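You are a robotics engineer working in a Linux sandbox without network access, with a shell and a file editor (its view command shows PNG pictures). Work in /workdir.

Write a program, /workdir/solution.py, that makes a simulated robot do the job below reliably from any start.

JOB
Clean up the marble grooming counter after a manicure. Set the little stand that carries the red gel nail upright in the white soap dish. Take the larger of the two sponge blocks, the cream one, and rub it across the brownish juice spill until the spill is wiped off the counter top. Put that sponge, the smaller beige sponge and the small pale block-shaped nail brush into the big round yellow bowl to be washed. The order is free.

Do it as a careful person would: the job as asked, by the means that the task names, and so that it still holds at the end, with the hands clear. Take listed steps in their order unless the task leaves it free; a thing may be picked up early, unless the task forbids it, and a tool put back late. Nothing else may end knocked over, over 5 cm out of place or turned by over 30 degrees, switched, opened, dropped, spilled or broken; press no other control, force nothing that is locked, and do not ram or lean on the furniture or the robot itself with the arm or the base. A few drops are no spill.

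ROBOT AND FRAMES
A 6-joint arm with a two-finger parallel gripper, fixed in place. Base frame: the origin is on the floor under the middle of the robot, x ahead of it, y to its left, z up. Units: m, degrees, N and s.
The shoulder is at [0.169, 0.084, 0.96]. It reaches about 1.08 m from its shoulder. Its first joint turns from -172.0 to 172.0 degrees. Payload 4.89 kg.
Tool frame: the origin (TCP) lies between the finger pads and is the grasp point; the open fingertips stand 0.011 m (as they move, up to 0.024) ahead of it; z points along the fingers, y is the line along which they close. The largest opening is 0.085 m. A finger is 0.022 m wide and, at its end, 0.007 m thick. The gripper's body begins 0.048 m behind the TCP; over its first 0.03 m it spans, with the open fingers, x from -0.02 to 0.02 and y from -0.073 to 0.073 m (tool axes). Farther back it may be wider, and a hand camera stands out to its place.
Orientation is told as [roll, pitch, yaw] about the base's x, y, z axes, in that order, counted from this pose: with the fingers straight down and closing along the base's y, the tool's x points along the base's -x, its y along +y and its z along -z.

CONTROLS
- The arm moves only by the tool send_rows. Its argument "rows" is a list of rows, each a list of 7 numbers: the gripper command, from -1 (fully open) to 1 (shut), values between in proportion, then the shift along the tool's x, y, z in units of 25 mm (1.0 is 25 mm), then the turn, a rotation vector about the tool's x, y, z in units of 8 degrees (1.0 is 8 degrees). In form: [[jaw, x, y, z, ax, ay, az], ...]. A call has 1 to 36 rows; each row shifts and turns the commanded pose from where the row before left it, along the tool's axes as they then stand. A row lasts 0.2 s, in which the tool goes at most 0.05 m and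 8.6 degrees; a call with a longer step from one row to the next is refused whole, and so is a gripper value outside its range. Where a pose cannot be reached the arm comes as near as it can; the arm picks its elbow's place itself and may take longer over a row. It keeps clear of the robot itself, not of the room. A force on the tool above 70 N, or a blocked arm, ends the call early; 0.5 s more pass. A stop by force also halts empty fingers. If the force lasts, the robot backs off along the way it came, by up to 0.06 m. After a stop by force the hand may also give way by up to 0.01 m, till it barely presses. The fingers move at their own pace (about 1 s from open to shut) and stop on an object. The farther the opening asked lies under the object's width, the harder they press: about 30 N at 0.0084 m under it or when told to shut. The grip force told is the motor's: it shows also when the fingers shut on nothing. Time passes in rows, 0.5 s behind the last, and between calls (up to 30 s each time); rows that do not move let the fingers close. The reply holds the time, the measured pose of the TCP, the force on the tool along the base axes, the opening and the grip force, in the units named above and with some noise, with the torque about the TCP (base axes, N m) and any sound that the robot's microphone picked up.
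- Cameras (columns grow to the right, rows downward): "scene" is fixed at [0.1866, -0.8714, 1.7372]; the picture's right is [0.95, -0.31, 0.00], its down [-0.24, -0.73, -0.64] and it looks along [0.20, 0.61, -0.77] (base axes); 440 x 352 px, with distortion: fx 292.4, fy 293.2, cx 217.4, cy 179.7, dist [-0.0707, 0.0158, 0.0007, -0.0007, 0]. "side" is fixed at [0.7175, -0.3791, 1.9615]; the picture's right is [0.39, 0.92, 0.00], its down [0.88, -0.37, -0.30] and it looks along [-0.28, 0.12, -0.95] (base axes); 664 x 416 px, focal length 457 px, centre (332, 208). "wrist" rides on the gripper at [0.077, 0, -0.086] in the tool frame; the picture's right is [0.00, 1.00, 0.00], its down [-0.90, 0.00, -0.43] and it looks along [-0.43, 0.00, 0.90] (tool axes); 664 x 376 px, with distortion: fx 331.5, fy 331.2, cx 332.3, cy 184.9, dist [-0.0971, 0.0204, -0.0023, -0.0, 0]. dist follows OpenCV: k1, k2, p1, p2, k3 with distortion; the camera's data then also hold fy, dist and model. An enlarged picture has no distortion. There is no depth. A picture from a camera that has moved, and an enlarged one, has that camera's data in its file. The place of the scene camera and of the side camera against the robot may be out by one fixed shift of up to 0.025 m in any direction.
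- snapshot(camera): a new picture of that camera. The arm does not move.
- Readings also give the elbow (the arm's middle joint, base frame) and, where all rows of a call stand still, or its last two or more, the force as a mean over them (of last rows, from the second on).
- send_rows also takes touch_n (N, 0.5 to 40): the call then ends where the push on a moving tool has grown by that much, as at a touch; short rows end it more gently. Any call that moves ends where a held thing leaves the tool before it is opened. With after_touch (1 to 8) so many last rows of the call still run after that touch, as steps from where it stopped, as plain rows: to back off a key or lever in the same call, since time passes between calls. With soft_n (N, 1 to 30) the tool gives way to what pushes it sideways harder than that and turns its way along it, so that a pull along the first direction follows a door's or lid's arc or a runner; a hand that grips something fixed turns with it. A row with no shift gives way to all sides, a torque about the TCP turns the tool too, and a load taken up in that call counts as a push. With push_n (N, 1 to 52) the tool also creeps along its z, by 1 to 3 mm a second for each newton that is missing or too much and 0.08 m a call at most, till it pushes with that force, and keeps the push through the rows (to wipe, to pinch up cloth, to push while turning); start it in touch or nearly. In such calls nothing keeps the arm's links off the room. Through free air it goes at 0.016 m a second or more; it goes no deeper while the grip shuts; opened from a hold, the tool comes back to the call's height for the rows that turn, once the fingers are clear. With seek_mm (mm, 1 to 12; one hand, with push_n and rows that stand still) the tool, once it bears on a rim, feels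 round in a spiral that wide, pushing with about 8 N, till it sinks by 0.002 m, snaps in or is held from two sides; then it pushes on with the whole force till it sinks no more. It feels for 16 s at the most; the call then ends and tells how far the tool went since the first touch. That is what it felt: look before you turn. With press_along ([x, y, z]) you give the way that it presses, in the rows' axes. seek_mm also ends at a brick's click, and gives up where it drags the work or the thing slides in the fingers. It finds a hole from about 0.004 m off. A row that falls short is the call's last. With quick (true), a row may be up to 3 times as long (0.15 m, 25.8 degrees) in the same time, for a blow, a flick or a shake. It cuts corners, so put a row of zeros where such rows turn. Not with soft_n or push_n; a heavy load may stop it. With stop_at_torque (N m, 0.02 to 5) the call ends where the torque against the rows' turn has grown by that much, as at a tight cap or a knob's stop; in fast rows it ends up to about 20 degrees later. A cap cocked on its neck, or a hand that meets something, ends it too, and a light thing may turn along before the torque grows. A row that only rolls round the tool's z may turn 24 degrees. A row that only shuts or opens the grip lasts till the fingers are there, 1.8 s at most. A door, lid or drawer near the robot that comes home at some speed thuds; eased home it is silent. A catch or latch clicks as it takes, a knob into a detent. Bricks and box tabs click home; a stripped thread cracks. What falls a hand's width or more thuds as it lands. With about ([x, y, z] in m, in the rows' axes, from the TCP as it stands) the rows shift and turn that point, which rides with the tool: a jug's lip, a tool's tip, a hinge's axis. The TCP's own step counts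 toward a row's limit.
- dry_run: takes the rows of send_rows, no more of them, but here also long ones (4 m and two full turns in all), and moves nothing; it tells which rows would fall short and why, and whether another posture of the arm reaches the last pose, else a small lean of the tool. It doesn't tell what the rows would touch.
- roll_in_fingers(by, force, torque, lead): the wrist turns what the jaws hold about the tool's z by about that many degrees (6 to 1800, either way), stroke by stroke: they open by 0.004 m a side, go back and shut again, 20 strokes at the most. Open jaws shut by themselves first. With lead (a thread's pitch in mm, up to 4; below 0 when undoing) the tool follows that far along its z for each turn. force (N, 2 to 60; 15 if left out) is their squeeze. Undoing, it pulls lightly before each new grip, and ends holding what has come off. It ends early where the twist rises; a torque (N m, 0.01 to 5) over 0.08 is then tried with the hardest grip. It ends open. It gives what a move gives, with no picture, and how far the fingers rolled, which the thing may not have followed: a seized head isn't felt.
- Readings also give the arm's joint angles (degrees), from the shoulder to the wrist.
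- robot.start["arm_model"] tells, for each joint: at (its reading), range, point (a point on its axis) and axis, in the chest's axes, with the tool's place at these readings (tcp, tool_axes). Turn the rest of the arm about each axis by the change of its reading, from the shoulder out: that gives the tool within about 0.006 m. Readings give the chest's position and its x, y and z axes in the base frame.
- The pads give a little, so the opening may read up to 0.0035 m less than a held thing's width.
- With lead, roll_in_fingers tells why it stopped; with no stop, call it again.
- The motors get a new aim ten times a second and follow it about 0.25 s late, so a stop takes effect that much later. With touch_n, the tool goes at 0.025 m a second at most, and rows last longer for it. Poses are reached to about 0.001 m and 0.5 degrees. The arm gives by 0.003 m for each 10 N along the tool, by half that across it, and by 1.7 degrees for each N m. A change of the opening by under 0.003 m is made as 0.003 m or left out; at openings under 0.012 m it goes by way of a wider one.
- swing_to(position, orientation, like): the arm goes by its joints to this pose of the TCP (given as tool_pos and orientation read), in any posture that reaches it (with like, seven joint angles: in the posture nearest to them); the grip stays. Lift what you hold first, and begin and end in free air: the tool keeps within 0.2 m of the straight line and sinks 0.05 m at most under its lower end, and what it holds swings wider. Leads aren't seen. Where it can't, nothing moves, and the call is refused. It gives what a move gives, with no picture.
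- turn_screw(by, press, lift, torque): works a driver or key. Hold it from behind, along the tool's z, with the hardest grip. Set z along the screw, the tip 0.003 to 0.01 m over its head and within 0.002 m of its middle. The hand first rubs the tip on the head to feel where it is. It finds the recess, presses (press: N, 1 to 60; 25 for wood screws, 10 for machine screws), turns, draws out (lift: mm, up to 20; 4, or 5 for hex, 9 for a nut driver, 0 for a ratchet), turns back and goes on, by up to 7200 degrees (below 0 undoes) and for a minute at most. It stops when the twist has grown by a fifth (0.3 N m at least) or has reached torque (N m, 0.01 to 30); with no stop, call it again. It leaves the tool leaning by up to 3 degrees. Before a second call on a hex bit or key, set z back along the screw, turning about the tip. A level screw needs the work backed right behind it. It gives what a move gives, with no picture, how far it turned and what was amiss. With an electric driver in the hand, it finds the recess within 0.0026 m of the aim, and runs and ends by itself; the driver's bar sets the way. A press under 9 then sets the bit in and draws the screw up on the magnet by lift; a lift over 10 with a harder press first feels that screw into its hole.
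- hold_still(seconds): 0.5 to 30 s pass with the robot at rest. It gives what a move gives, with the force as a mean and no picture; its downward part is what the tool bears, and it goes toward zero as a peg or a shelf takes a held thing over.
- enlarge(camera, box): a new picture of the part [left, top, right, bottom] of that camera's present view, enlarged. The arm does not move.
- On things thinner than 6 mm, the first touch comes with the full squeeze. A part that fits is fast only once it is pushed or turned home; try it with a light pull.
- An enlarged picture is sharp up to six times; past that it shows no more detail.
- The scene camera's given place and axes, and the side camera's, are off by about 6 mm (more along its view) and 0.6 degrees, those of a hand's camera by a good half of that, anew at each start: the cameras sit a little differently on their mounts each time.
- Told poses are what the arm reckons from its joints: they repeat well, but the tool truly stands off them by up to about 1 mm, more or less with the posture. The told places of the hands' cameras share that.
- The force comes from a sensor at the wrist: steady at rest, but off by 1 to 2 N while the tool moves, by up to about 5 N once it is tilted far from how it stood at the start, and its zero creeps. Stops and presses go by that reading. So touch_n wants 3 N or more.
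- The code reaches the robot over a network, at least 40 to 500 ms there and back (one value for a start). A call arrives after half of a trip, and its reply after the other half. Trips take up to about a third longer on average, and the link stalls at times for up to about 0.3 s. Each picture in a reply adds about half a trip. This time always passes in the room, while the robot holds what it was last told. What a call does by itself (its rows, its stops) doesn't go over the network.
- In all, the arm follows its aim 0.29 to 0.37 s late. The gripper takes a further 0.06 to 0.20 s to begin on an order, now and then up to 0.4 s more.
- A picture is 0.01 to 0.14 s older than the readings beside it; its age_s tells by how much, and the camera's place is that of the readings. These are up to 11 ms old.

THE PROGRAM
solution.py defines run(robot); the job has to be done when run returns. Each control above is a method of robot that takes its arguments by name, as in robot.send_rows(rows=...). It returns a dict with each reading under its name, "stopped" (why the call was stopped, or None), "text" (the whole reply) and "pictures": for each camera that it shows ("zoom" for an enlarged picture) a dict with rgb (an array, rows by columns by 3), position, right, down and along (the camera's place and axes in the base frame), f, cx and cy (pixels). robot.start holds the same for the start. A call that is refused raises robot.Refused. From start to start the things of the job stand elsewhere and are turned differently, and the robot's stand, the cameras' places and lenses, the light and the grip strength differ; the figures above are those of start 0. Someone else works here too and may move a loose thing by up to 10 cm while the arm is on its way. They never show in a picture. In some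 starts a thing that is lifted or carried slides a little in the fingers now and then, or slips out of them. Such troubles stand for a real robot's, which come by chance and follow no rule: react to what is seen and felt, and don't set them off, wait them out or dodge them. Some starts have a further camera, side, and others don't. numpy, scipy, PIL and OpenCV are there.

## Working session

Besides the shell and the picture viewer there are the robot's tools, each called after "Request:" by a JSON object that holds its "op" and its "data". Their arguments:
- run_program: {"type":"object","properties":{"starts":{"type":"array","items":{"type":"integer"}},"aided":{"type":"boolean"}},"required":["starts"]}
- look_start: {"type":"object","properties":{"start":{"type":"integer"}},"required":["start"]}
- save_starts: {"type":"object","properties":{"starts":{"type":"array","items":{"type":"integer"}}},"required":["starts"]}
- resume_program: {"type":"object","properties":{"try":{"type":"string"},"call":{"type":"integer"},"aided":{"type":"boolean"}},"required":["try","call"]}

Start 0 reads:
t: 0.0
tool_pos: [0.4074, -0.2316, 1.2757]
orientation: [0.0, 0.0, 0.0]
contact_force: [0.0, 0.0, 0.0]
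wrist_torque: [0.0, 0.0, 0.0]
gripper_width: 0.085
grasp_force: 0.1
joint angles: [-52.4, -9.7, 0.0, 78.9, 69.3, 90.0, -52.4]
elbow: [0.022, 0.061, 1.3788]
chest position: [-0.0, 0.0, 0.96]
chest axes: [[1.0, 0.0, 0.0], [0.0, 1.0, 0.0], [0.0, 0.0, 1.0]]
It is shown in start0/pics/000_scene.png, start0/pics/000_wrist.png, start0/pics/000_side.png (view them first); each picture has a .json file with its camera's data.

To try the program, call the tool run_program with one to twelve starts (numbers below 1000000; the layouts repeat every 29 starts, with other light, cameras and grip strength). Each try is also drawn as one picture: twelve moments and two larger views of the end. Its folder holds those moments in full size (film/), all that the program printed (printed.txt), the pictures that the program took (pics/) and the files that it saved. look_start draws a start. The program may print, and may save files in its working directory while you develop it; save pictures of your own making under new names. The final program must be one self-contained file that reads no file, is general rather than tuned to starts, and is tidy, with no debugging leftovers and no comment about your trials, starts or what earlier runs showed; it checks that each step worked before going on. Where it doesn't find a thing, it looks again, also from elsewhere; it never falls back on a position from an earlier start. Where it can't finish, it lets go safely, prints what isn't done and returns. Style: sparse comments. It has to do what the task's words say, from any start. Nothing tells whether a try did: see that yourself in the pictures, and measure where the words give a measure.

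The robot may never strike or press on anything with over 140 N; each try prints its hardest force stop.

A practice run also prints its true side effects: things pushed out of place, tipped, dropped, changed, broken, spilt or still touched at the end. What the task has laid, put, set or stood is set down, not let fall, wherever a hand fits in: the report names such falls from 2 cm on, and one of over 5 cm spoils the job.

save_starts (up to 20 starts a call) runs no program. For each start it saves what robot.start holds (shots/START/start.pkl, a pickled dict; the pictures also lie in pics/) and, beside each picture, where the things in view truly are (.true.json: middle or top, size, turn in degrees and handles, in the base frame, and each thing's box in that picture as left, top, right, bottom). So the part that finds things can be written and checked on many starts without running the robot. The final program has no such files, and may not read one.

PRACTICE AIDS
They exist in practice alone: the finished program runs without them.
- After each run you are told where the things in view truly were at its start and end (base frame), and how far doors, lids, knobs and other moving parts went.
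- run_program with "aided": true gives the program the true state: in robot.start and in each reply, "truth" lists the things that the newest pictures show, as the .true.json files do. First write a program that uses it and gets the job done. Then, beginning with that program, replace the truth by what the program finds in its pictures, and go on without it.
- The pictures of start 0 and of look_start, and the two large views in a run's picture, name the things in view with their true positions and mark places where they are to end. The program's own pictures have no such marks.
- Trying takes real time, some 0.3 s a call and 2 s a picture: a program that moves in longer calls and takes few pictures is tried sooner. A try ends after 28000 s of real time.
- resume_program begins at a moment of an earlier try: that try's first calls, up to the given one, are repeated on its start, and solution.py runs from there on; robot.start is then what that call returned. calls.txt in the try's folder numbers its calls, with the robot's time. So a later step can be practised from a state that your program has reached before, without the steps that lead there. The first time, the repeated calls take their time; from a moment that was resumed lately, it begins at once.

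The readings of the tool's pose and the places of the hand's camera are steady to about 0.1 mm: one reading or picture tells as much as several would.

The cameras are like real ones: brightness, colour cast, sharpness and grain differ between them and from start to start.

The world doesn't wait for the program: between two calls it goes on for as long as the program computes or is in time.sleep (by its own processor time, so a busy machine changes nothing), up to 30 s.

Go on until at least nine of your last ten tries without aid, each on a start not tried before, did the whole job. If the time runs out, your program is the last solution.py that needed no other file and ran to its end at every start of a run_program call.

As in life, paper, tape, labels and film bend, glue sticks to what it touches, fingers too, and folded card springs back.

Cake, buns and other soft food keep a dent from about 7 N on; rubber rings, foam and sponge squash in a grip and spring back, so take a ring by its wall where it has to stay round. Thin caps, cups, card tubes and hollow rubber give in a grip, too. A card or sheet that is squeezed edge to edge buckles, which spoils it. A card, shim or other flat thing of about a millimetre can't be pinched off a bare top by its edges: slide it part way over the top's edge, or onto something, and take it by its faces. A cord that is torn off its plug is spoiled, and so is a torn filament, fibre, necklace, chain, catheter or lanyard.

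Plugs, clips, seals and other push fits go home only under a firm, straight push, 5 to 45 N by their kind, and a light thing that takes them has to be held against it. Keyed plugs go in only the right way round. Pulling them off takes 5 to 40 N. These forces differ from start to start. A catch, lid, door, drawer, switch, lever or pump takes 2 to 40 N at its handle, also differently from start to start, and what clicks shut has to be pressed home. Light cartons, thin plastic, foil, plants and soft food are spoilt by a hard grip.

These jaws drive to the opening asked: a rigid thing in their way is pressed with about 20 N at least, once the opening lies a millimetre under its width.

```bash
cd /workdir && ls -laR . | head -50 && for f in start0/pics/*.json; do echo $f; cat $f; echo; done; nproc; python3 -V; pip list 2>/dev/null
```

```text
.:
total 16
drwxr-xr-x  4 agent agent 4096 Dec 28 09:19 .
drwxr-xr-x 22 root  root  4096 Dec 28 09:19 ..
drwxr-xr-x  2 agent agent 4096 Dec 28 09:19 pics
drwxr-xr-x  3 agent agent 4096 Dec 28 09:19 start0

./pics:
total 8
drwxr-xr-x 2 agent agent 4096 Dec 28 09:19 .
drwxr-xr-x 4 agent agent 4096 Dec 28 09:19 ..

./start0:
total 12
drwxr-xr-x 3 agent agent 4096 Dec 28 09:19 .
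drwxr-xr-x 4 agent agent 4096 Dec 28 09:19 ..
drwxr-xr-x 2 agent agent 4096 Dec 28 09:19 pics

./start0/pics:
total 1208
drwxr-xr-x 2 agent agent   4096 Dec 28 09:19 .
drwxr-xr-x 3 agent agent   4096 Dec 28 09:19 ..
-rw-r--r-- 1 agent agent    278 Jan  1  1970 000_scene.json
-rw-r--r-- 1 agent agent 275493 Jan  1  1970 000_scene.png
-rw-r--r-- 1 agent agent    198 Jan  1  1970 000_side.json
-rw-r--r-- 1 agent agent 492939 Jan  1  1970 000_side.png
-rw-r--r-- 1 agent agent    273 Jan  1  1970 000_wrist.json
-rw-r--r-- 1 agent agent 441749 Jan  1  1970 000_wrist.png
start0/pics/000_scene.json
{"position": [0.1866, -0.8714, 1.7372], "right": [0.9493, -0.3143, 0.0], "down": [-0.2409, -0.7277, -0.6421], "along": [0.2018, 0.6096, -0.7666], "f": 292.4, "cx": 217.4, "cy": 179.7, "fy": 293.2, "dist": [-0.0707, 0.0158, 0.0007, -0.0007, 0], "model": "radial", "age_s": 0.029}
start0/pics/000_side.json
{"position": [0.7175, -0.3791, 1.9615], "right": [0.3885, 0.9214, 0.0], "down": [0.8789, -0.3706, -0.3003], "along": [-0.2767, 0.1167, -0.9539], "f": 456.9, "cx": 332.0, "cy": 208.0, "age_s": 0.016}
start0/pics/000_wrist.json
{"position": [0.3312, -0.2317, 1.3621], "right": [-0.0002, 1.0, 0.0001], "down": [0.9022, 0.0001, 0.4312], "along": [0.4312, 0.0002, -0.9022], "f": 331.5, "cx": 332.3, "cy": 184.9, "fy": 331.2, "dist": [-0.0971, 0.0204, -0.0023, -0.0, 0], "model": "radial", "age_s": 0.033}
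2
Python 3.13.15
```

View /workdir/start0/pics/000_scene.png

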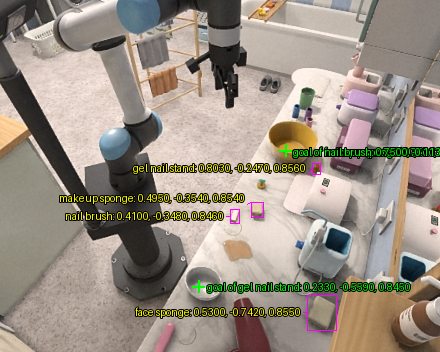

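View /workdir/start0/pics/000_wrist.png

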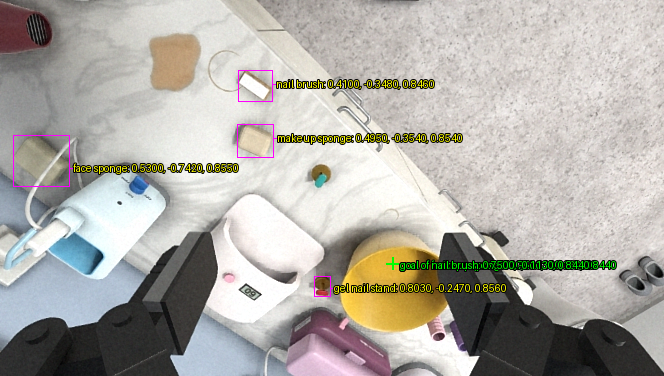

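View /workdir/start0/pics/000_side.png

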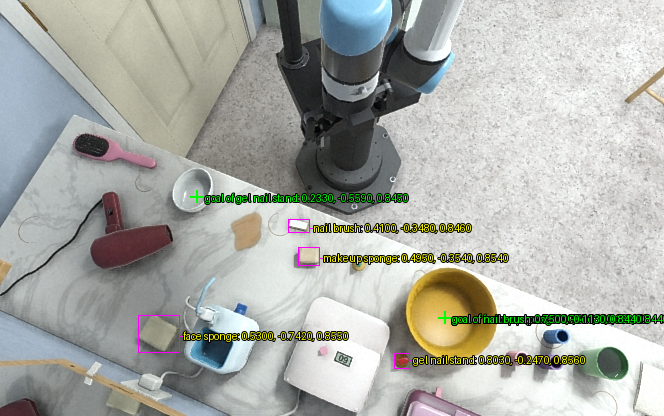

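Request:
{"op": "save_starts", "data": {"starts": [0,1,2,3,4,5,6,7,8,9,10,11,12,13,14,15,16,17,18,19]}}

```text
shots/0: start.pkl, pics/000_scene.true.json, pics/000_wrist.true.json, pics/000_side.true.json
shots/1: start.pkl, pics/000_scene.true.json, pics/000_wrist.true.json, pics/000_side.true.json
shots/2: start.pkl, pics/000_scene.true.json, pics/000_wrist.true.json, pics/000_side.true.json
shots/3: start.pkl, pics/000_scene.true.json, pics/000_wrist.true.json, pics/000_side.true.json
shots/4: start.pkl, pics/000_scene.true.json, pics/000_wrist.true.json, pics/000_side.true.json
shots/5: start.pkl, pics/000_scene.true.json, pics/000_wrist.true.json, pics/000_side.true.json
shots/6: start.pkl, pics/000_scene.true.json, pics/000_wrist.true.json, pics/000_side.true.json
shots/7: start.pkl, pics/000_scene.true.json, pics/000_wrist.true.json, pics/000_side.true.json
shots/8: start.pkl, pics/000_scene.true.json, pics/000_wrist.true.json, pics/000_side.true.json
shots/9: start.pkl, pics/000_scene.true.json, pics/000_wrist.true.json, pics/000_side.true.json
shots/10: start.pkl, pics/000_scene.true.json, pics/000_wrist.true.json, pics/000_side.true.json
shots/11: start.pkl, pics/000_scene.true.json, pics/000_wrist.true.json, pics/000_side.true.json
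shots/12: start.pkl, pics/000_scene.true.json, pics/000_wrist.true.json, pics/000_side.true.json
shots/13: start.pkl, pics/000_scene.true.json, pics/000_wrist.true.json, pics/000_side.true.json
shots/14: start.pkl, pics/000_scene.true.json, pics/000_wrist.true.json, pics/000_side.true.json
shots/15: start.pkl, pics/000_scene.true.json, pics/000_wrist.true.json, pics/000_side.true.json
shots/16: start.pkl, pics/000_scene.true.json, pics/000_wrist.true.json, pics/000_side.true.json
shots/17: start.pkl, pics/000_scene.true.json, pics/000_wrist.true.json, pics/000_side.true.json
shots/18: start.pkl, pics/000_scene.true.json, pics/000_wrist.true.json, pics/000_side.true.json
shots/19: start.pkl, pics/000_scene.true.json, pics/000_wrist.true.json, pics/000_side.true.json
```

```bash
cd /workdir && ls shots/0 shots/0/pics; cat shots/0/pics/000_scene.true.json; echo; cat shots/0/pics/000_wrist.true.json; echo; python3 -c "
import pickle
d=pickle.load(open('shots/0/start.pkl','rb'))
for k,v in d.items():
    if k!='pictures': print(k,v)
    else:
        for c,p in v.items(): print(c,{a:(b if a!='rgb' else b.shape) for a,b in p.items()})
"; python3 -c "import cv2,scipy,numpy,PIL;print(cv2.__version__,scipy.__version__,numpy.__version__,PIL.__version__)"; python3 -c "import matplotlib"; python3 -c "import sklearn"; python3 -c "import torch"; which gcc; free -g
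```

```text
shots/0:
pics
start.pkl

shots/0/pics:
000_scene.json
000_scene.png
000_scene.true.json
000_side.json
000_side.png
000_side.true.json
000_wrist.json
000_wrist.png
000_wrist.true.json
{"time_s": 0.0, "things": [{"name": "gel nail stand", "centre": [0.803, -0.247, 0.856], "size": [0.034, 0.034, 0.032], "yaw": 171.0, "tilt": 0, "foot_top_z": [0.84, 0.872], "box": [312, 163, 320, 174]}, {"name": "soap dish", "top": [0.233, -0.559, 0.845], "size": [0.07, 0.05], "yaw": -45.0}, {"name": "face sponge", "centre": [0.53, -0.742, 0.855], "corners": [[0.54, -0.699, 0.858], [0.486, -0.745, 0.858], [0.521, -0.786, 0.858], [0.575, -0.74, 0.858]], "top_z": 0.87, "box": [307, 295, 336, 330]}, {"name": "spinbowl", "top": [0.75, -0.113, 0.844], "size": [0.112, 0.112], "yaw": -45.0}, {"name": "makeup sponge", "centre": [0.495, -0.354, 0.854], "corners": [[0.52, -0.341, 0.854], [0.488, -0.326, 0.854], [0.47, -0.366, 0.854], [0.501, -0.381, 0.854]], "top_z": 0.868, "box": [251, 202, 263, 217]}, {"name": "nail brush", "centre": [0.41, -0.348, 0.846], "size": [0.05, 0.024, 0.013], "yaw": -126.0, "tilt": 0, "foot_top_z": [0.84, 0.853], "box": [230, 209, 239, 223]}]}
{"time_s": 0.0, "things": [{"name": "gel nail stand", "centre": [0.803, -0.247, 0.856], "size": [0.034, 0.034, 0.032], "yaw": 171.0, "tilt": 0, "foot_top_z": [0.84, 0.872], "box": [314, 276, 330, 296]}, {"name": "soap dish", "top": [0.233, -0.559, 0.845], "size": [0.07, 0.05], "yaw": -45.0}, {"name": "face sponge", "centre": [0.53, -0.742, 0.855], "corners": [[0.54, -0.699, 0.858], [0.486, -0.745, 0.858], [0.521, -0.786, 0.858], [0.575, -0.74, 0.858]], "top_z": 0.87, "box": [13, 135, 69, 186]}, {"name": "spinbowl", "top": [0.75, -0.113, 0.844], "size": [0.112, 0.112], "yaw": -45.0}, {"name": "makeup sponge", "centre": [0.495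, -0.354, 0.854], "corners": [[0.52, -0.341, 0.854], [0.488, -0.326, 0.854], [0.47, -0.366, 0.854], [0.501, -0.381, 0.854]], "top_z": 0.868, "box": [237, 124, 273, 157]}, {"name": "nail brush", "centre": [0.41, -0.348, 0.846], "size": [0.05, 0.024, 0.013], "yaw": -126.0, "tilt": 0, "foot_top_z": [0.84, 0.853], "box": [238, 70, 272, 101]}]}
stopped None
text t: 0.0
tool_pos: [0.4074, -0.2316, 1.2757]
orientation: [0.0, 0.0, 0.0]
contact_force: [0.0, 0.0, 0.0]
wrist_torque: [0.0, 0.0, 0.0]
gripper_width: 0.085
grasp_force: 0.1
joint angles: [-52.4, -9.7, 0.0, 78.9, 69.3, 90.0, -52.4]
elbow: [0.022, 0.061, 1.3788]
chest position: [-0.0, 0.0, 0.96]
chest axes: [[1.0, 0.0, 0.0], [0.0, 1.0, 0.0], [0.0, 0.0, 1.0]]
t 0.0
tool_pos [0.4074, -0.2316, 1.2757]
orientation [0.0, 0.0, 0.0]
contact_force [0.0, 0.0, 0.0]
wrist_torque [0.0, 0.0, 0.0]
gripper_width 0.085
grasp_force 0.1
joint angles [-52.4, -9.7, 0.0, 78.9, 69.3, 90.0, -52.4]
elbow [0.022, 0.061, 1.3788]
chest position [-0.0, 0.0, 0.96]
chest axes [[1.0, 0.0, 0.0], [0.0, 1.0, 0.0], [0.0, 0.0, 1.0]]
scene {'position': array([ 0.1866, -0.8714,  1.7372]), 'right': array([ 0.9493, -0.3143,  0.    ]), 'down': array([-0.2409, -0.7277, -0.6421]), 'along': array([ 0.2018,  0.6096, -0.7666]), 'f': 292.4, 'cx': 217.4, 'cy': 179.7, 'fy': 293.2, 'dist': array([-0.0707,  0.0158,  0.0007, -0.0007,  0.    ]), 'model': 'radial', 'age_s': 0.029, 'rgb': (352, 440, 3)}
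wrist {'position': array([ 0.3312, -0.2317,  1.3621]), 'right': array([-2.e-04,  1.e+00,  1.e-04]), 'down': array([9.022e-01, 1.000e-04, 4.312e-01]), 'along': array([ 4.312e-01,  2.000e-04, -9.022e-01]), 'f': 331.5, 'cx': 332.3, 'cy': 184.9, 'fy': 331.2, 'dist': array([-0.0971,  0.0204, -0.0023, -0.    ,  0.    ]), 'model': 'radial', 'age_s': 0.033, 'rgb': (376, 664, 3)}
side {'position': array([ 0.7175, -0.3791,  1.9615]), 'right': array([0.3885, 0.9214, 0.    ]), 'down': array([ 0.8789, -0.3706, -0.3003]), 'along': array([-0.2767,  0.1167, -0.9539]), 'f': 456.9, 'cx': 332.0, 'cy': 208.0, 'age_s': 0.016, 'rgb': (416, 664, 3)}
arm_model {'at': [-52.39, -9.65, 0.0, 78.91, 69.26, 90.01, -52.41], 'range': [[-170.0, 170.0], [-95.0, 112.0], [0.0, 0.0], [2.0, 164.0], [-66.0, 273.0], [-170.0, 170.0], [-175.0, 175.0]], 'point': [[0.06, 0.0, 0.0], [0.1693, 0.0842, 0.0], [0.1693, 0.0842, 0.0], [0.0221, 0.0607, 0.419], [0.2458, -0.2297, 0.5578], [0.3464, -0.1522, 0.5578], [0.4074, -0.2314, 0.4578]], 'axis': [[0.0, 0.0, 1.0], [0.7922, 0.6102, 0.0], [0.0, 0.0, 0.0], [0.7922, 0.6102, 0.0], [-0.7922, -0.6102, 0.0], [-0.6102, 0.7922, 0.0], [-0.0001, -0.0001, -1.0]], 'slides': [False, False, False, False, False, False, False], 'tcp': [0.4074, -0.2314, 0.3158], 'tool_axes': [[-1.0, -0.0003, 0.0001], [-0.0003, 1.0, -0.0001], [-0.0001, -0.0001, -1.0]]}
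4.12.0 1.16.1 2.3.5 12.3.0
               total        used        free      shared  buff/cache   available
Mem:               3           0           3           0           0           3
Swap:              0           0           0Traceback (most recent call last):
  File "<string>", line 1, in <module>
    import matplotlib
ModuleNotFoundError: No module named 'matplotlib'
Traceback (most recent call last):
  File "<string>", line 1, in <module>
    import sklearn
ModuleNotFoundError: No module named 'sklearn'
Traceback (most recent call last):
  File "<string>", line 1, in <module>
    import torch
ModuleNotFoundError: No module named 'torch'
which: no gcc in (/usr/local/sbin:/usr/local/bin:/usr/sbin:/usr/bin:/sbin:/bin)
```

```bash
cd /workdir && mkdir -p dev && cat > dev/mont.py <<'E'
import sys,cv2,numpy as np
def mont(files,out,cols,scale=1.0,labels=None):
    ims=[cv2.imread(f) if isinstance(f,str) else f for f in files]
    h=max(i.shape[0] for i in ims);w=max(i.shape[1] for i in ims)
    rows=(len(ims)+cols-1)//cols
    M=np.zeros((rows*h,cols*w,3),np.uint8)
    for k,i in enumerate(ims):
        i=i.copy()
        if labels: cv2.putText(i,str(labels[k]),(4,16),0,0.55,(0,0,255),2)
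        M[k//cols*h:k//cols*h+i.shape[0],k%cols*w:k%cols*w+i.shape[1]]=i
    if scale!=1: M=cv2.resize(M,None,fx=scale,fy=scale,interpolation=cv2.INTER_AREA if scale<1 else cv2.INTER_CUBIC)
    cv2.imwrite(out,M)
E
python3 -c "
import sys;sys.path.insert(0,'dev')
from mont import *
mont([f'shots/{i}/pics/000_scene.png' for i in range(12)],'dev/m1.png',4,labels=list(range(12)))
mont([f'shots/{i}/pics/000_wrist.png' for i in range(12)],'dev/m2.png',3,labels=list(range(12)))
import json,pickle
for i in range(20):
    d=pickle.load(open(f'shots/{i}/start.pkl','rb'))
    print(i,d['tool_pos'],d['orientation'],d['chest position'],d['arm_model']['point'][0:2],[(c,p['position'].round(2).tolist(),p['rgb'].shape[:2],round(p['f'])) for c,p in d['pictures'].items()])
    T={}
    for c in ['scene','wrist','side']:
        for t in json.load(open(f'shots/{i}/pics/000_{c}.true.json'))['things']: T[t['name']]=t
    for n,t in sorted(T.items()):
        s=t.get('size')
        if 'corners' in t:
            c=np.array(t['corners']); s=[round(float(np.linalg.norm(c[0]-c[1])),3),round(float(np.linalg.norm(c[2]-c[1])),3),t['top_z']]
        print('    ',n,t.get('centre',t.get('top')),s,t.get('yaw'))
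"
```

```text
0 [0.4074, -0.2316, 1.2757] [0.0, 0.0, 0.0] [-0.0, 0.0, 0.96] [[0.06, 0.0, 0.0], [0.1693, 0.0842, 0.0]] [('scene', [0.19, -0.87, 1.74], (352, 440), 292), ('wrist', [0.33, -0.23, 1.36], (376, 664), 332), ('side', [0.72, -0.38, 1.96], (416, 664), 457)]
     face sponge [0.53, -0.742, 0.855] [0.071, 0.054, 0.87] None
     gel nail stand [0.803, -0.247, 0.856] [0.034, 0.034, 0.032] 171.0
     makeup sponge [0.495, -0.354, 0.854] [0.035, 0.044, 0.868] None
     nail brush [0.41, -0.348, 0.846] [0.05, 0.024, 0.013] -126.0
     soap dish [0.233, -0.559, 0.845] [0.07, 0.05] -45.0
     spinbowl [0.75, -0.113, 0.844] [0.112, 0.112] -45.0
1 [0.4249, -0.2113, 1.2761] [-0.2, -0.1, 0.0] [0.0001, 0.0001, 0.9598] [[0.06, 0.0, 0.0], [0.1634, 0.0914, 0.0]] [('scene', [0.56, 0.73, 1.85], (352, 440), 441), ('wrist', [0.35, -0.21, 1.36], (376, 664), 332), ('side', [0.54, -0.58, 1.93], (416, 664), 349)]
     face sponge [0.601, -0.672, 0.855] [0.071, 0.054, 0.87] None
     flosser wand [0.612, -0.498, 1.056] [0.02, 0.078, 0.125] -135.0
     gel nail stand [0.623, -0.353, 0.856] [0.034, 0.034, 0.032] -52.0
     makeup sponge [0.566, -0.283, 0.854] [0.035, 0.044, 0.868] None
     nail brush [0.501, -0.227, 0.846] [0.05, 0.024, 0.013] 41.0
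     soap dish [0.304, -0.488, 0.845] [0.07, 0.05] -45.0
     spinbowl [0.82, -0.042, 0.844] [0.112, 0.112] -45.0
2 [0.3798, -0.0787, 1.2926] [-0.1, 0.0, 0.1] [-0.0, 0.0001, 0.96] [[0.06, 0.0, 0.0], [0.1446, 0.109, 0.0]] [('scene', [-0.15, -0.45, 1.67], (352, 440), 310), ('wrist', [0.3, -0.08, 1.38], (376, 664), 332), ('side', [0.74, -0.4, 1.98], (416, 664), 511)]
     face sponge [0.566, -0.778, 0.855] [0.071, 0.053, 0.87] None
     gel nail stand [0.77, -0.016, 0.856] [0.034, 0.034, 0.032] 28.0
     makeup sponge [0.53, -0.389, 0.854] [0.035, 0.044, 0.868] None
     nail brush [0.584, -0.48, 0.846] [0.05, 0.024, 0.013] -165.0
     soap dish [0.269, -0.594, 0.845] [0.07, 0.05] -45.0
     spinbowl [0.785, -0.148, 0.844] [0.112, 0.112] -45.0
3 [0.3499, -0.2713, 1.303] [0.0, 0.0, 0.1] [-0.0002, 0.0, 0.96] [[0.06, 0.0, 0.0], [0.1828, 0.0629, 0.0]] [('scene', [0.57, 0.53, 1.57], (352, 440), 348), ('wrist', [0.27, -0.27, 1.39], (376, 664), 332), ('side', [0.47, -0.36, 1.98], (416, 664), 335)]
     face sponge [0.637, -0.636, 0.855] [0.07, 0.054, 0.87] None
     gel nail stand [0.783, 0.058, 0.856] [0.034, 0.034, 0.032] 88.0
     makeup sponge [0.601, -0.247, 0.854] [0.034, 0.044, 0.868] None
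     nail brush [0.598, -0.341, 0.846] [0.05, 0.024, 0.013] 96.0
     soap dish [0.34, -0.452, 0.845] [0.07, 0.05] -45.0
     spinbowl [0.856, -0.007, 0.844] [0.112, 0.112] -45.0
4 [0.1433, -0.4972, 1.2912] [0.0, 0.0, 0.1] [0.0001, 0.0001, 0.96] [[0.06, 0.0, 0.0], [0.1973, -0.0143, 0.0]] [('scene', [0.36, 0.4, 1.68], (352, 440), 411), ('wrist', [0.07, -0.5, 1.38], (376, 664), 332), ('side', [0.73, -0.4, 1.95], (416, 664), 506)]
     face sponge [0.531, -0.672, 0.855] [0.071, 0.054, 0.87] None
     gel nail stand [0.65, -0.004, 0.856] [0.034, 0.034, 0.032] 175.0
     makeup sponge [0.495, -0.283, 0.854] [0.034, 0.044, 0.868] None
     nail brush [0.395, -0.274, 0.846] [0.05, 0.024, 0.013] 151.0
     soap dish [0.234, -0.488, 0.863] [0.116, 0.09, 0.047] -45.0
     spinbowl [0.754, -0.044, 0.844] [0.112, 0.112] -45.0
5 [0.3665, -0.3011, 1.2112] [0.0, 0.0, 0.0] [0.0, -0.0001, 0.9601] [[0.06, 0.0, 0.0], [0.1826, 0.0633, 0.0]] [('scene', [0.53, -0.56, 1.96], (352, 440), 303), ('wrist', [0.29, -0.3, 1.3], (376, 664), 332), ('side', [0.92, -0.1, 2.29], (416, 664), 552)]
     face sponge [0.566, -0.636, 0.855] [0.07, 0.055, 0.87] None
     flosser dial [0.594, -0.439, 0.89] None None
     flosser hose [0.554, -0.541, 0.918] [0.176, 0.06, 1.037] None
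     flosser wand [0.576, -0.463, 1.056] [0.02, 0.078, 0.125] -135.0
     gel nail stand [0.877, -0.048, 0.856] [0.034, 0.034, 0.032] 105.0
     makeup sponge [0.53, -0.248, 0.854] [0.034, 0.044, 0.868] None
     nail brush [0.552, -0.339, 0.846] [0.05, 0.024, 0.013] -66.0
     soap dish [0.269, -0.453, 0.863] [0.116, 0.09, 0.047] -45.0
     spinbowl [0.785, -0.007, 0.844] [0.112, 0.112] -45.0
     water flosser [0.643, -0.488, 0.929] [0.11, 0.12, 0.178] -135.0
6 [0.3813, -0.2822, 1.2921] [0.0, 0.0, 0.1] [-0.0002, 0.0001, 0.9599] [[0.06, 0.0, 0.0], [0.179, 0.0698, 0.0]] [('scene', [0.57, 0.6, 1.33], (352, 440), 375), ('wrist', [0.3, -0.28, 1.38], (376, 664), 332), ('side', [0.51, -0.43, 2.0], (416, 664), 501)]
     face sponge [0.425, -0.707, 0.855] [0.07, 0.054, 0.87] None
     flosser wand [0.435, -0.534, 1.056] [0.02, 0.078, 0.125] -135.0
     gel nail stand [0.701, -0.002, 0.856] [0.034, 0.034, 0.032] 70.0
     makeup sponge [0.389, -0.318, 0.854] [0.034, 0.044, 0.868] None
     nail brush [0.473, -0.445, 0.846] [0.05, 0.024, 0.013] 40.0
     nail lamp button [0.608, -0.367, 0.932] None None
     soap dish [0.127, -0.523, 0.845] [0.07, 0.05] -45.0
     spinbowl [0.643, -0.078, 0.844] [0.112, 0.112] -45.0
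7 [0.3776, -0.0899, 1.3129] [0.1, 0.0, 0.2] [-0.0001, 0.0, 0.9599] [[0.06, 0.0, 0.0], [0.1483, 0.1061, 0.0]] [('scene', [0.29, -0.76, 1.8], (352, 440), 290), ('wrist', [0.3, -0.09, 1.4], (376, 664), 332), ('side', [0.66, -0.23, 1.99], (416, 664), 414)]
     face sponge [0.601, -0.672, 0.855] [0.071, 0.054, 0.87] None
     gel nail stand [0.629, -0.338, 0.856] [0.034, 0.034, 0.032] 108.0
     makeup sponge [0.566, -0.283, 0.854] [0.035, 0.044, 0.868] None
     nail brush [0.489, -0.288, 0.846] [0.05, 0.024, 0.013] 152.0
     soap dish [0.304, -0.488, 0.845] [0.07, 0.05] -45.0
     spinbowl [0.82, -0.042, 0.844] [0.112, 0.112] -45.0
8 [0.4309, -0.0533, 1.2885] [0.0, -0.2, 0.0] [-0.0, -0.0001, 0.9601] [[0.06, 0.0, 0.0], [0.1274, 0.1204, 0.0]] [('scene', [0.06, -0.74, 1.76], (352, 440), 312), ('wrist', [0.35, -0.05, 1.37], (376, 664), 332), ('side', [0.54, -0.25, 2.01], (416, 664), 502)]
     face sponge [0.495, -0.636, 0.855] [0.07, 0.054, 0.87] None
     gel nail stand [0.608, -0.136, 0.856] [0.034, 0.034, 0.032] -4.0
     makeup sponge [0.46, -0.248, 0.854] [0.035, 0.044, 0.868] None
     nail brush [0.736, -0.097, 0.846] [0.05, 0.024, 0.013] 106.0
     soap dish [0.198, -0.453, 0.845] [0.07, 0.05] -45.0
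     spinbowl [0.703, 0.009, 0.844] [0.112, 0.112] -47.0
9 [0.2729, -0.3876, 1.2686] [0.0, -0.1, 0.2] [0.0001, -0.0001, 0.9602] [[0.06, 0.0, 0.0], [0.1954, 0.0266, 0.0]] [('scene', [0.57, 0.42, 1.73], (352, 440), 371), ('wrist', [0.2, -0.39, 1.35], (376, 664), 332), ('side', [0.76, -0.4, 1.97], (416, 664), 537)]
     face sponge [0.566, -0.636, 0.855] [0.07, 0.053, 0.87] None
     flosser wand [0.577, -0.463, 1.056] [0.02, 0.078, 0.125] -135.0
     gel nail stand [0.692, -0.054, 0.856] [0.034, 0.034, 0.032] -95.0
     makeup sponge [0.53, -0.247, 0.854] [0.035, 0.044, 0.868] None
     nail brush [0.578, -0.416, 0.846] [0.05, 0.024, 0.013] 20.0
     soap dish [0.269, -0.452, 0.863] [0.116, 0.09, 0.047] -45.0
     spinbowl [0.792, -0.002, 0.844] [0.112, 0.112] -45.0
10 [0.4666, -0.0826, 1.2697] [0.1, -0.1, 0.2] [0.0, 0.0001, 0.96] [[0.06, 0.0, 0.0], [0.1299, 0.119, 0.0]] [('scene', [-0.2, -0.42, 1.68], (352, 440), 361), ('wrist', [0.39, -0.08, 1.36], (376, 664), 332), ('side', [0.62, -0.28, 1.99], (416, 664), 517)]
     face sponge [0.495, -0.636, 0.855] [0.07, 0.054, 0.87] None
     gel nail stand [0.523, -0.141, 0.856] [0.034, 0.034, 0.032] -123.0
     makeup sponge [0.46, -0.247, 0.854] [0.035, 0.044, 0.868] None
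     nail brush [0.413, -0.307, 0.846] [0.05, 0.024, 0.013] -149.0
     soap dish [0.198, -0.452, 0.845] [0.07, 0.05] -45.0
     spinbowl [0.714, -0.007, 0.844] [0.112, 0.112] -45.0
11 [0.3045, -0.3056, 1.2539] [0.0, 0.0, 0.0] [-0.0, 0.0001, 0.96] [[0.06, 0.0, 0.0], [0.1908, 0.0441, 0.0]] [('scene', [-0.03, -0.72, 1.7], (352, 440), 288), ('wrist', [0.23, -0.3, 1.34], (376, 664), 332), ('side', [0.59, -0.47, 1.97], (416, 664), 446)]
     face sponge [0.53, -0.742, 0.855] [0.071, 0.054, 0.87] None
     flosser wand [0.541, -0.569, 1.056] [0.02, 0.078, 0.125] -135.0
     gel nail stand [0.578, -0.134, 0.856] [0.034, 0.034, 0.032] -142.0
     makeup sponge [0.495, -0.354, 0.854] [0.035, 0.044, 0.868] None
     nail brush [0.386, -0.365, 0.846] [0.05, 0.024, 0.013] 100.0
     soap dish [0.233, -0.559, 0.845] [0.07, 0.05] -45.0
     spinbowl [0.75, -0.113, 0.844] [0.112, 0.112] -45.0
12 [0.4977, -0.2606, 1.2279] [0.0, 0.0, 0.0] [0.0, -0.0001, 0.9601] [[0.06, 0.0, 0.0], [0.1594, 0.0958, 0.0]] [('scene', [0.56, 0.41, 1.69], (352, 440), 334), ('wrist', [0.42, -0.26, 1.31], (376, 664), 332), ('side', [0.7, -0.39, 1.99], (416, 664), 480)]
     face sponge [0.672, -0.672, 0.855] [0.071, 0.053, 0.87] None
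     flosser dial [0.701, -0.474, 0.89] None None
     flosser wand [0.683, -0.498, 1.056] [0.02, 0.078, 0.125] -135.0
     gel nail stand [0.7, -0.176, 0.856] [0.034, 0.034, 0.032] -123.0
     makeup sponge [0.637, -0.283, 0.854] [0.035, 0.044, 0.868] None
     nail brush [0.702, -0.424, 0.846] [0.05, 0.024, 0.013] -73.0
     soap dish [0.375, -0.488, 0.845] [0.07, 0.05] -45.0
     spinbowl [0.891, -0.042, 0.844] [0.112, 0.112] -45.0
13 [0.3714, -0.1116, 1.306] [0.0, 0.1, 0.0] [-0.0002, 0.0, 0.9598] [[0.06, 0.0, 0.0], [0.1551, 0.1, 0.0]] [('scene', [0.2, -0.83, 1.7], (352, 440), 300), ('wrist', [0.3, -0.11, 1.39], (376, 664), 332), ('side', [0.82, -0.31, 1.96], (416, 664), 466)]
     face sponge [0.601, -0.672, 0.855] [0.071, 0.054, 0.87] None
     gel nail stand [0.528, -0.222, 0.856] [0.034, 0.034, 0.032] -115.0
     makeup sponge [0.566, -0.283, 0.854] [0.035, 0.044, 0.868] None
     nail brush [0.536, -0.342, 0.846] [0.05, 0.024, 0.013] 41.0
     soap dish [0.304, -0.488, 0.845] [0.07, 0.05] -45.0
     spinbowl [0.82, -0.042, 0.844] [0.112, 0.112] -45.0
14 [0.5549, -0.0796, 1.2038] [0.0, 0.0, 0.0] [0.0001, 0.0, 0.9601] [[0.06, 0.0, 0.0], [0.1176, 0.1254, 0.0]] [('scene', [-0.2, -0.35, 1.68], (352, 440), 407), ('wrist', [0.48, -0.08, 1.29], (376, 664), 332), ('side', [0.64, -0.28, 1.97], (416, 664), 519)]
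     drip bowl [0.714, -0.007, 0.884] [0.202, 0.197, 0.089] -45.0
     face sponge [0.495, -0.636, 0.855] [0.07, 0.054, 0.87] None
     flosser wand [0.506, -0.463, 1.056] [0.02, 0.078, 0.125] -135.0
     gel nail stand [0.523, -0.141, 0.856] [0.034, 0.034, 0.032] -123.0
     makeup sponge [0.46, -0.247, 0.854] [0.035, 0.044, 0.868] None
     nail brush [0.484, -0.438, 0.846] [0.05, 0.024, 0.013] 135.0
     nail lamp [0.693, -0.268, 0.884] [0.2, 0.21, 0.089] -135.0
     nail lamp button [0.679, -0.297, 0.932] None None
     soap dish [0.198, -0.452, 0.845] [0.07, 0.05] -45.0
     spinbowl [0.714, -0.007, 0.844] [0.112, 0.112] -45.0
15 [0.3099, -0.3584, 1.253] [0.0, 0.0, 0.0] [0.0003, -0.0001, 0.9599] [[0.06, 0.0, 0.0], [0.1919, 0.0404, 0.0]] [('scene', [0.54, 0.52, 1.53], (352, 440), 413), ('wrist', [0.23, -0.36, 1.34], (376, 664), 332), ('side', [0.58, -0.3, 1.99], (416, 664), 507)]
     face sponge [0.53, -0.672, 0.855] [0.07, 0.054, 0.87] None
     flosser wand [0.541, -0.499, 1.056] [0.02, 0.078, 0.125] -135.0
     gel nail stand [0.515, -0.214, 0.856] [0.034, 0.034, 0.032] 84.0
     makeup sponge [0.495, -0.283, 0.854] [0.035, 0.044, 0.868] None
     nail brush [0.556, -0.418, 0.846] [0.05, 0.024, 0.013] 80.0
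     soap dish [0.233, -0.488, 0.863] [0.116, 0.09, 0.047] -45.0
     spinbowl [0.75, -0.042, 0.844] [0.112, 0.112] -45.0
16 [0.4981, -0.2565, 1.2258] [-0.1, 0.0, 0.1] [-0.0001, -0.0001, 0.96] [[0.06, 0.0, 0.0], [0.1587, 0.0964, 0.0]] [('scene', [0.22, -0.78, 1.81], (352, 440), 289), ('wrist', [0.42, -0.26, 1.31], (376, 664), 332), ('side', [0.7, -0.38, 1.96], (416, 664), 512)]
     face sponge [0.495, -0.707, 0.855] [0.07, 0.054, 0.87] None
     flosser dial [0.524, -0.509, 0.89] None None
     flosser wand [0.506, -0.534, 1.056] [0.02, 0.078, 0.125] -135.0
     gel nail stand [0.523, -0.212, 0.856] [0.034, 0.034, 0.032] -123.0
     makeup sponge [0.46, -0.318, 0.854] [0.035, 0.044, 0.868] None
     nail brush [0.526, -0.457, 0.846] [0.05, 0.024, 0.013] -178.0
     nail lamp [0.693, -0.339, 0.884] [0.2, 0.21, 0.089] -135.0
     nail lamp button [0.679, -0.367, 0.932] None None
     soap dish [0.198, -0.523, 0.845] [0.07, 0.05] -45.0
     spinbowl [0.714, -0.077, 0.844] [0.112, 0.112] -45.0
     water flosser [0.573, -0.558, 0.929] [0.11, 0.12, 0.178] -135.0
17 [0.4609, -0.1109, 1.284] [0.0, -0.1, 0.0] [-0.0, 0.0, 0.9601] [[0.06, 0.0, 0.0], [0.1378, 0.114, 0.0]] [('scene', [0.12, -0.77, 1.73], (352, 440), 300), ('wrist', [0.38, -0.11, 1.37], (376, 664), 332), ('side', [0.7, -0.39, 1.96], (416, 664), 504)]
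     face sponge [0.531, -0.672, 0.855] [0.071, 0.054, 0.87] None
     gel nail stand [0.559, -0.177, 0.856] [0.034, 0.034, 0.032] -123.0
     makeup sponge [0.495, -0.283, 0.854] [0.034, 0.044, 0.868] None
     nail brush [0.555, -0.4, 0.846] [0.05, 0.024, 0.013] -102.0
     soap dish [0.234, -0.488, 0.845] [0.07, 0.05] -45.0
     spinbowl [0.75, -0.042, 0.844] [0.112, 0.112] -45.0
18 [0.209, -0.3271, 1.2687] [-0.1, 0.0, 0.0] [0.0001, 0.0002, 0.96] [[0.06, 0.0, 0.0], [0.1979, 0.0061, 0.0]] [('scene', [0.33, 0.4, 1.73], (352, 440), 438), ('wrist', [0.13, -0.33, 1.36], (376, 664), 332), ('side', [0.55, -0.17, 1.98], (416, 664), 503)]
     face sponge [0.425, -0.636, 0.855] [0.07, 0.054, 0.87] None
     flosser wand [0.435, -0.463, 1.056] [0.02, 0.078, 0.125] -135.0
     gel nail stand [0.538, -0.114, 0.856] [0.034, 0.034, 0.032] -3.0
     makeup sponge [0.389, -0.247, 0.854] [0.035, 0.044, 0.868] None
     nail brush [0.422, -0.362, 0.846] [0.05, 0.024, 0.013] -73.0
     soap dish [0.127, -0.452, 0.863] [0.116, 0.09, 0.047] -45.0
     spinbowl [0.643, -0.007, 0.844] [0.112, 0.112] -45.0
19 [0.4593, -0.3264, 1.244] [0.0, 0.0, 0.0] [0.0001, 0.0001, 0.9601] [[0.06, 0.0, 0.0], [0.1721, 0.0805, 0.0]] [('scene', [0.43, 0.38, 1.71], (352, 440), 338), ('wrist', [0.38, -0.33, 1.33], (376, 664), 332), ('side', [0.51, -0.6, 1.93], (416, 664), 361)]
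     demister switch [0.59, -0.704, 1.125] None None
     face sponge [0.53, -0.672, 0.855] [0.07, 0.054, 0.87] None
     flosser dial [0.559, -0.474, 0.89] None None
     flosser hose [0.518, -0.576, 0.918] [0.177, 0.061, 1.037] None
     flosser wand [0.541, -0.499, 1.056] [0.02, 0.078, 0.125] -135.0
     gel nail stand [0.559, -0.177, 0.856] [0.034, 0.034, 0.032] -123.0
     makeup sponge [0.495, -0.283, 0.854] [0.035, 0.044, 0.868] None
     nail brush [0.563, -0.341, 0.846] [0.05, 0.024, 0.013] 154.0
     nail lamp button [0.714, -0.332, 0.932] None None
     soap dish [0.233, -0.488, 0.845] [0.07, 0.05] -45.0
     spinbowl [0.75, -0.042, 0.844] [0.112, 0.112] -45.0
     water flosser [0.608, -0.523, 0.929] [0.11, 0.12, 0.178] -135.0
```

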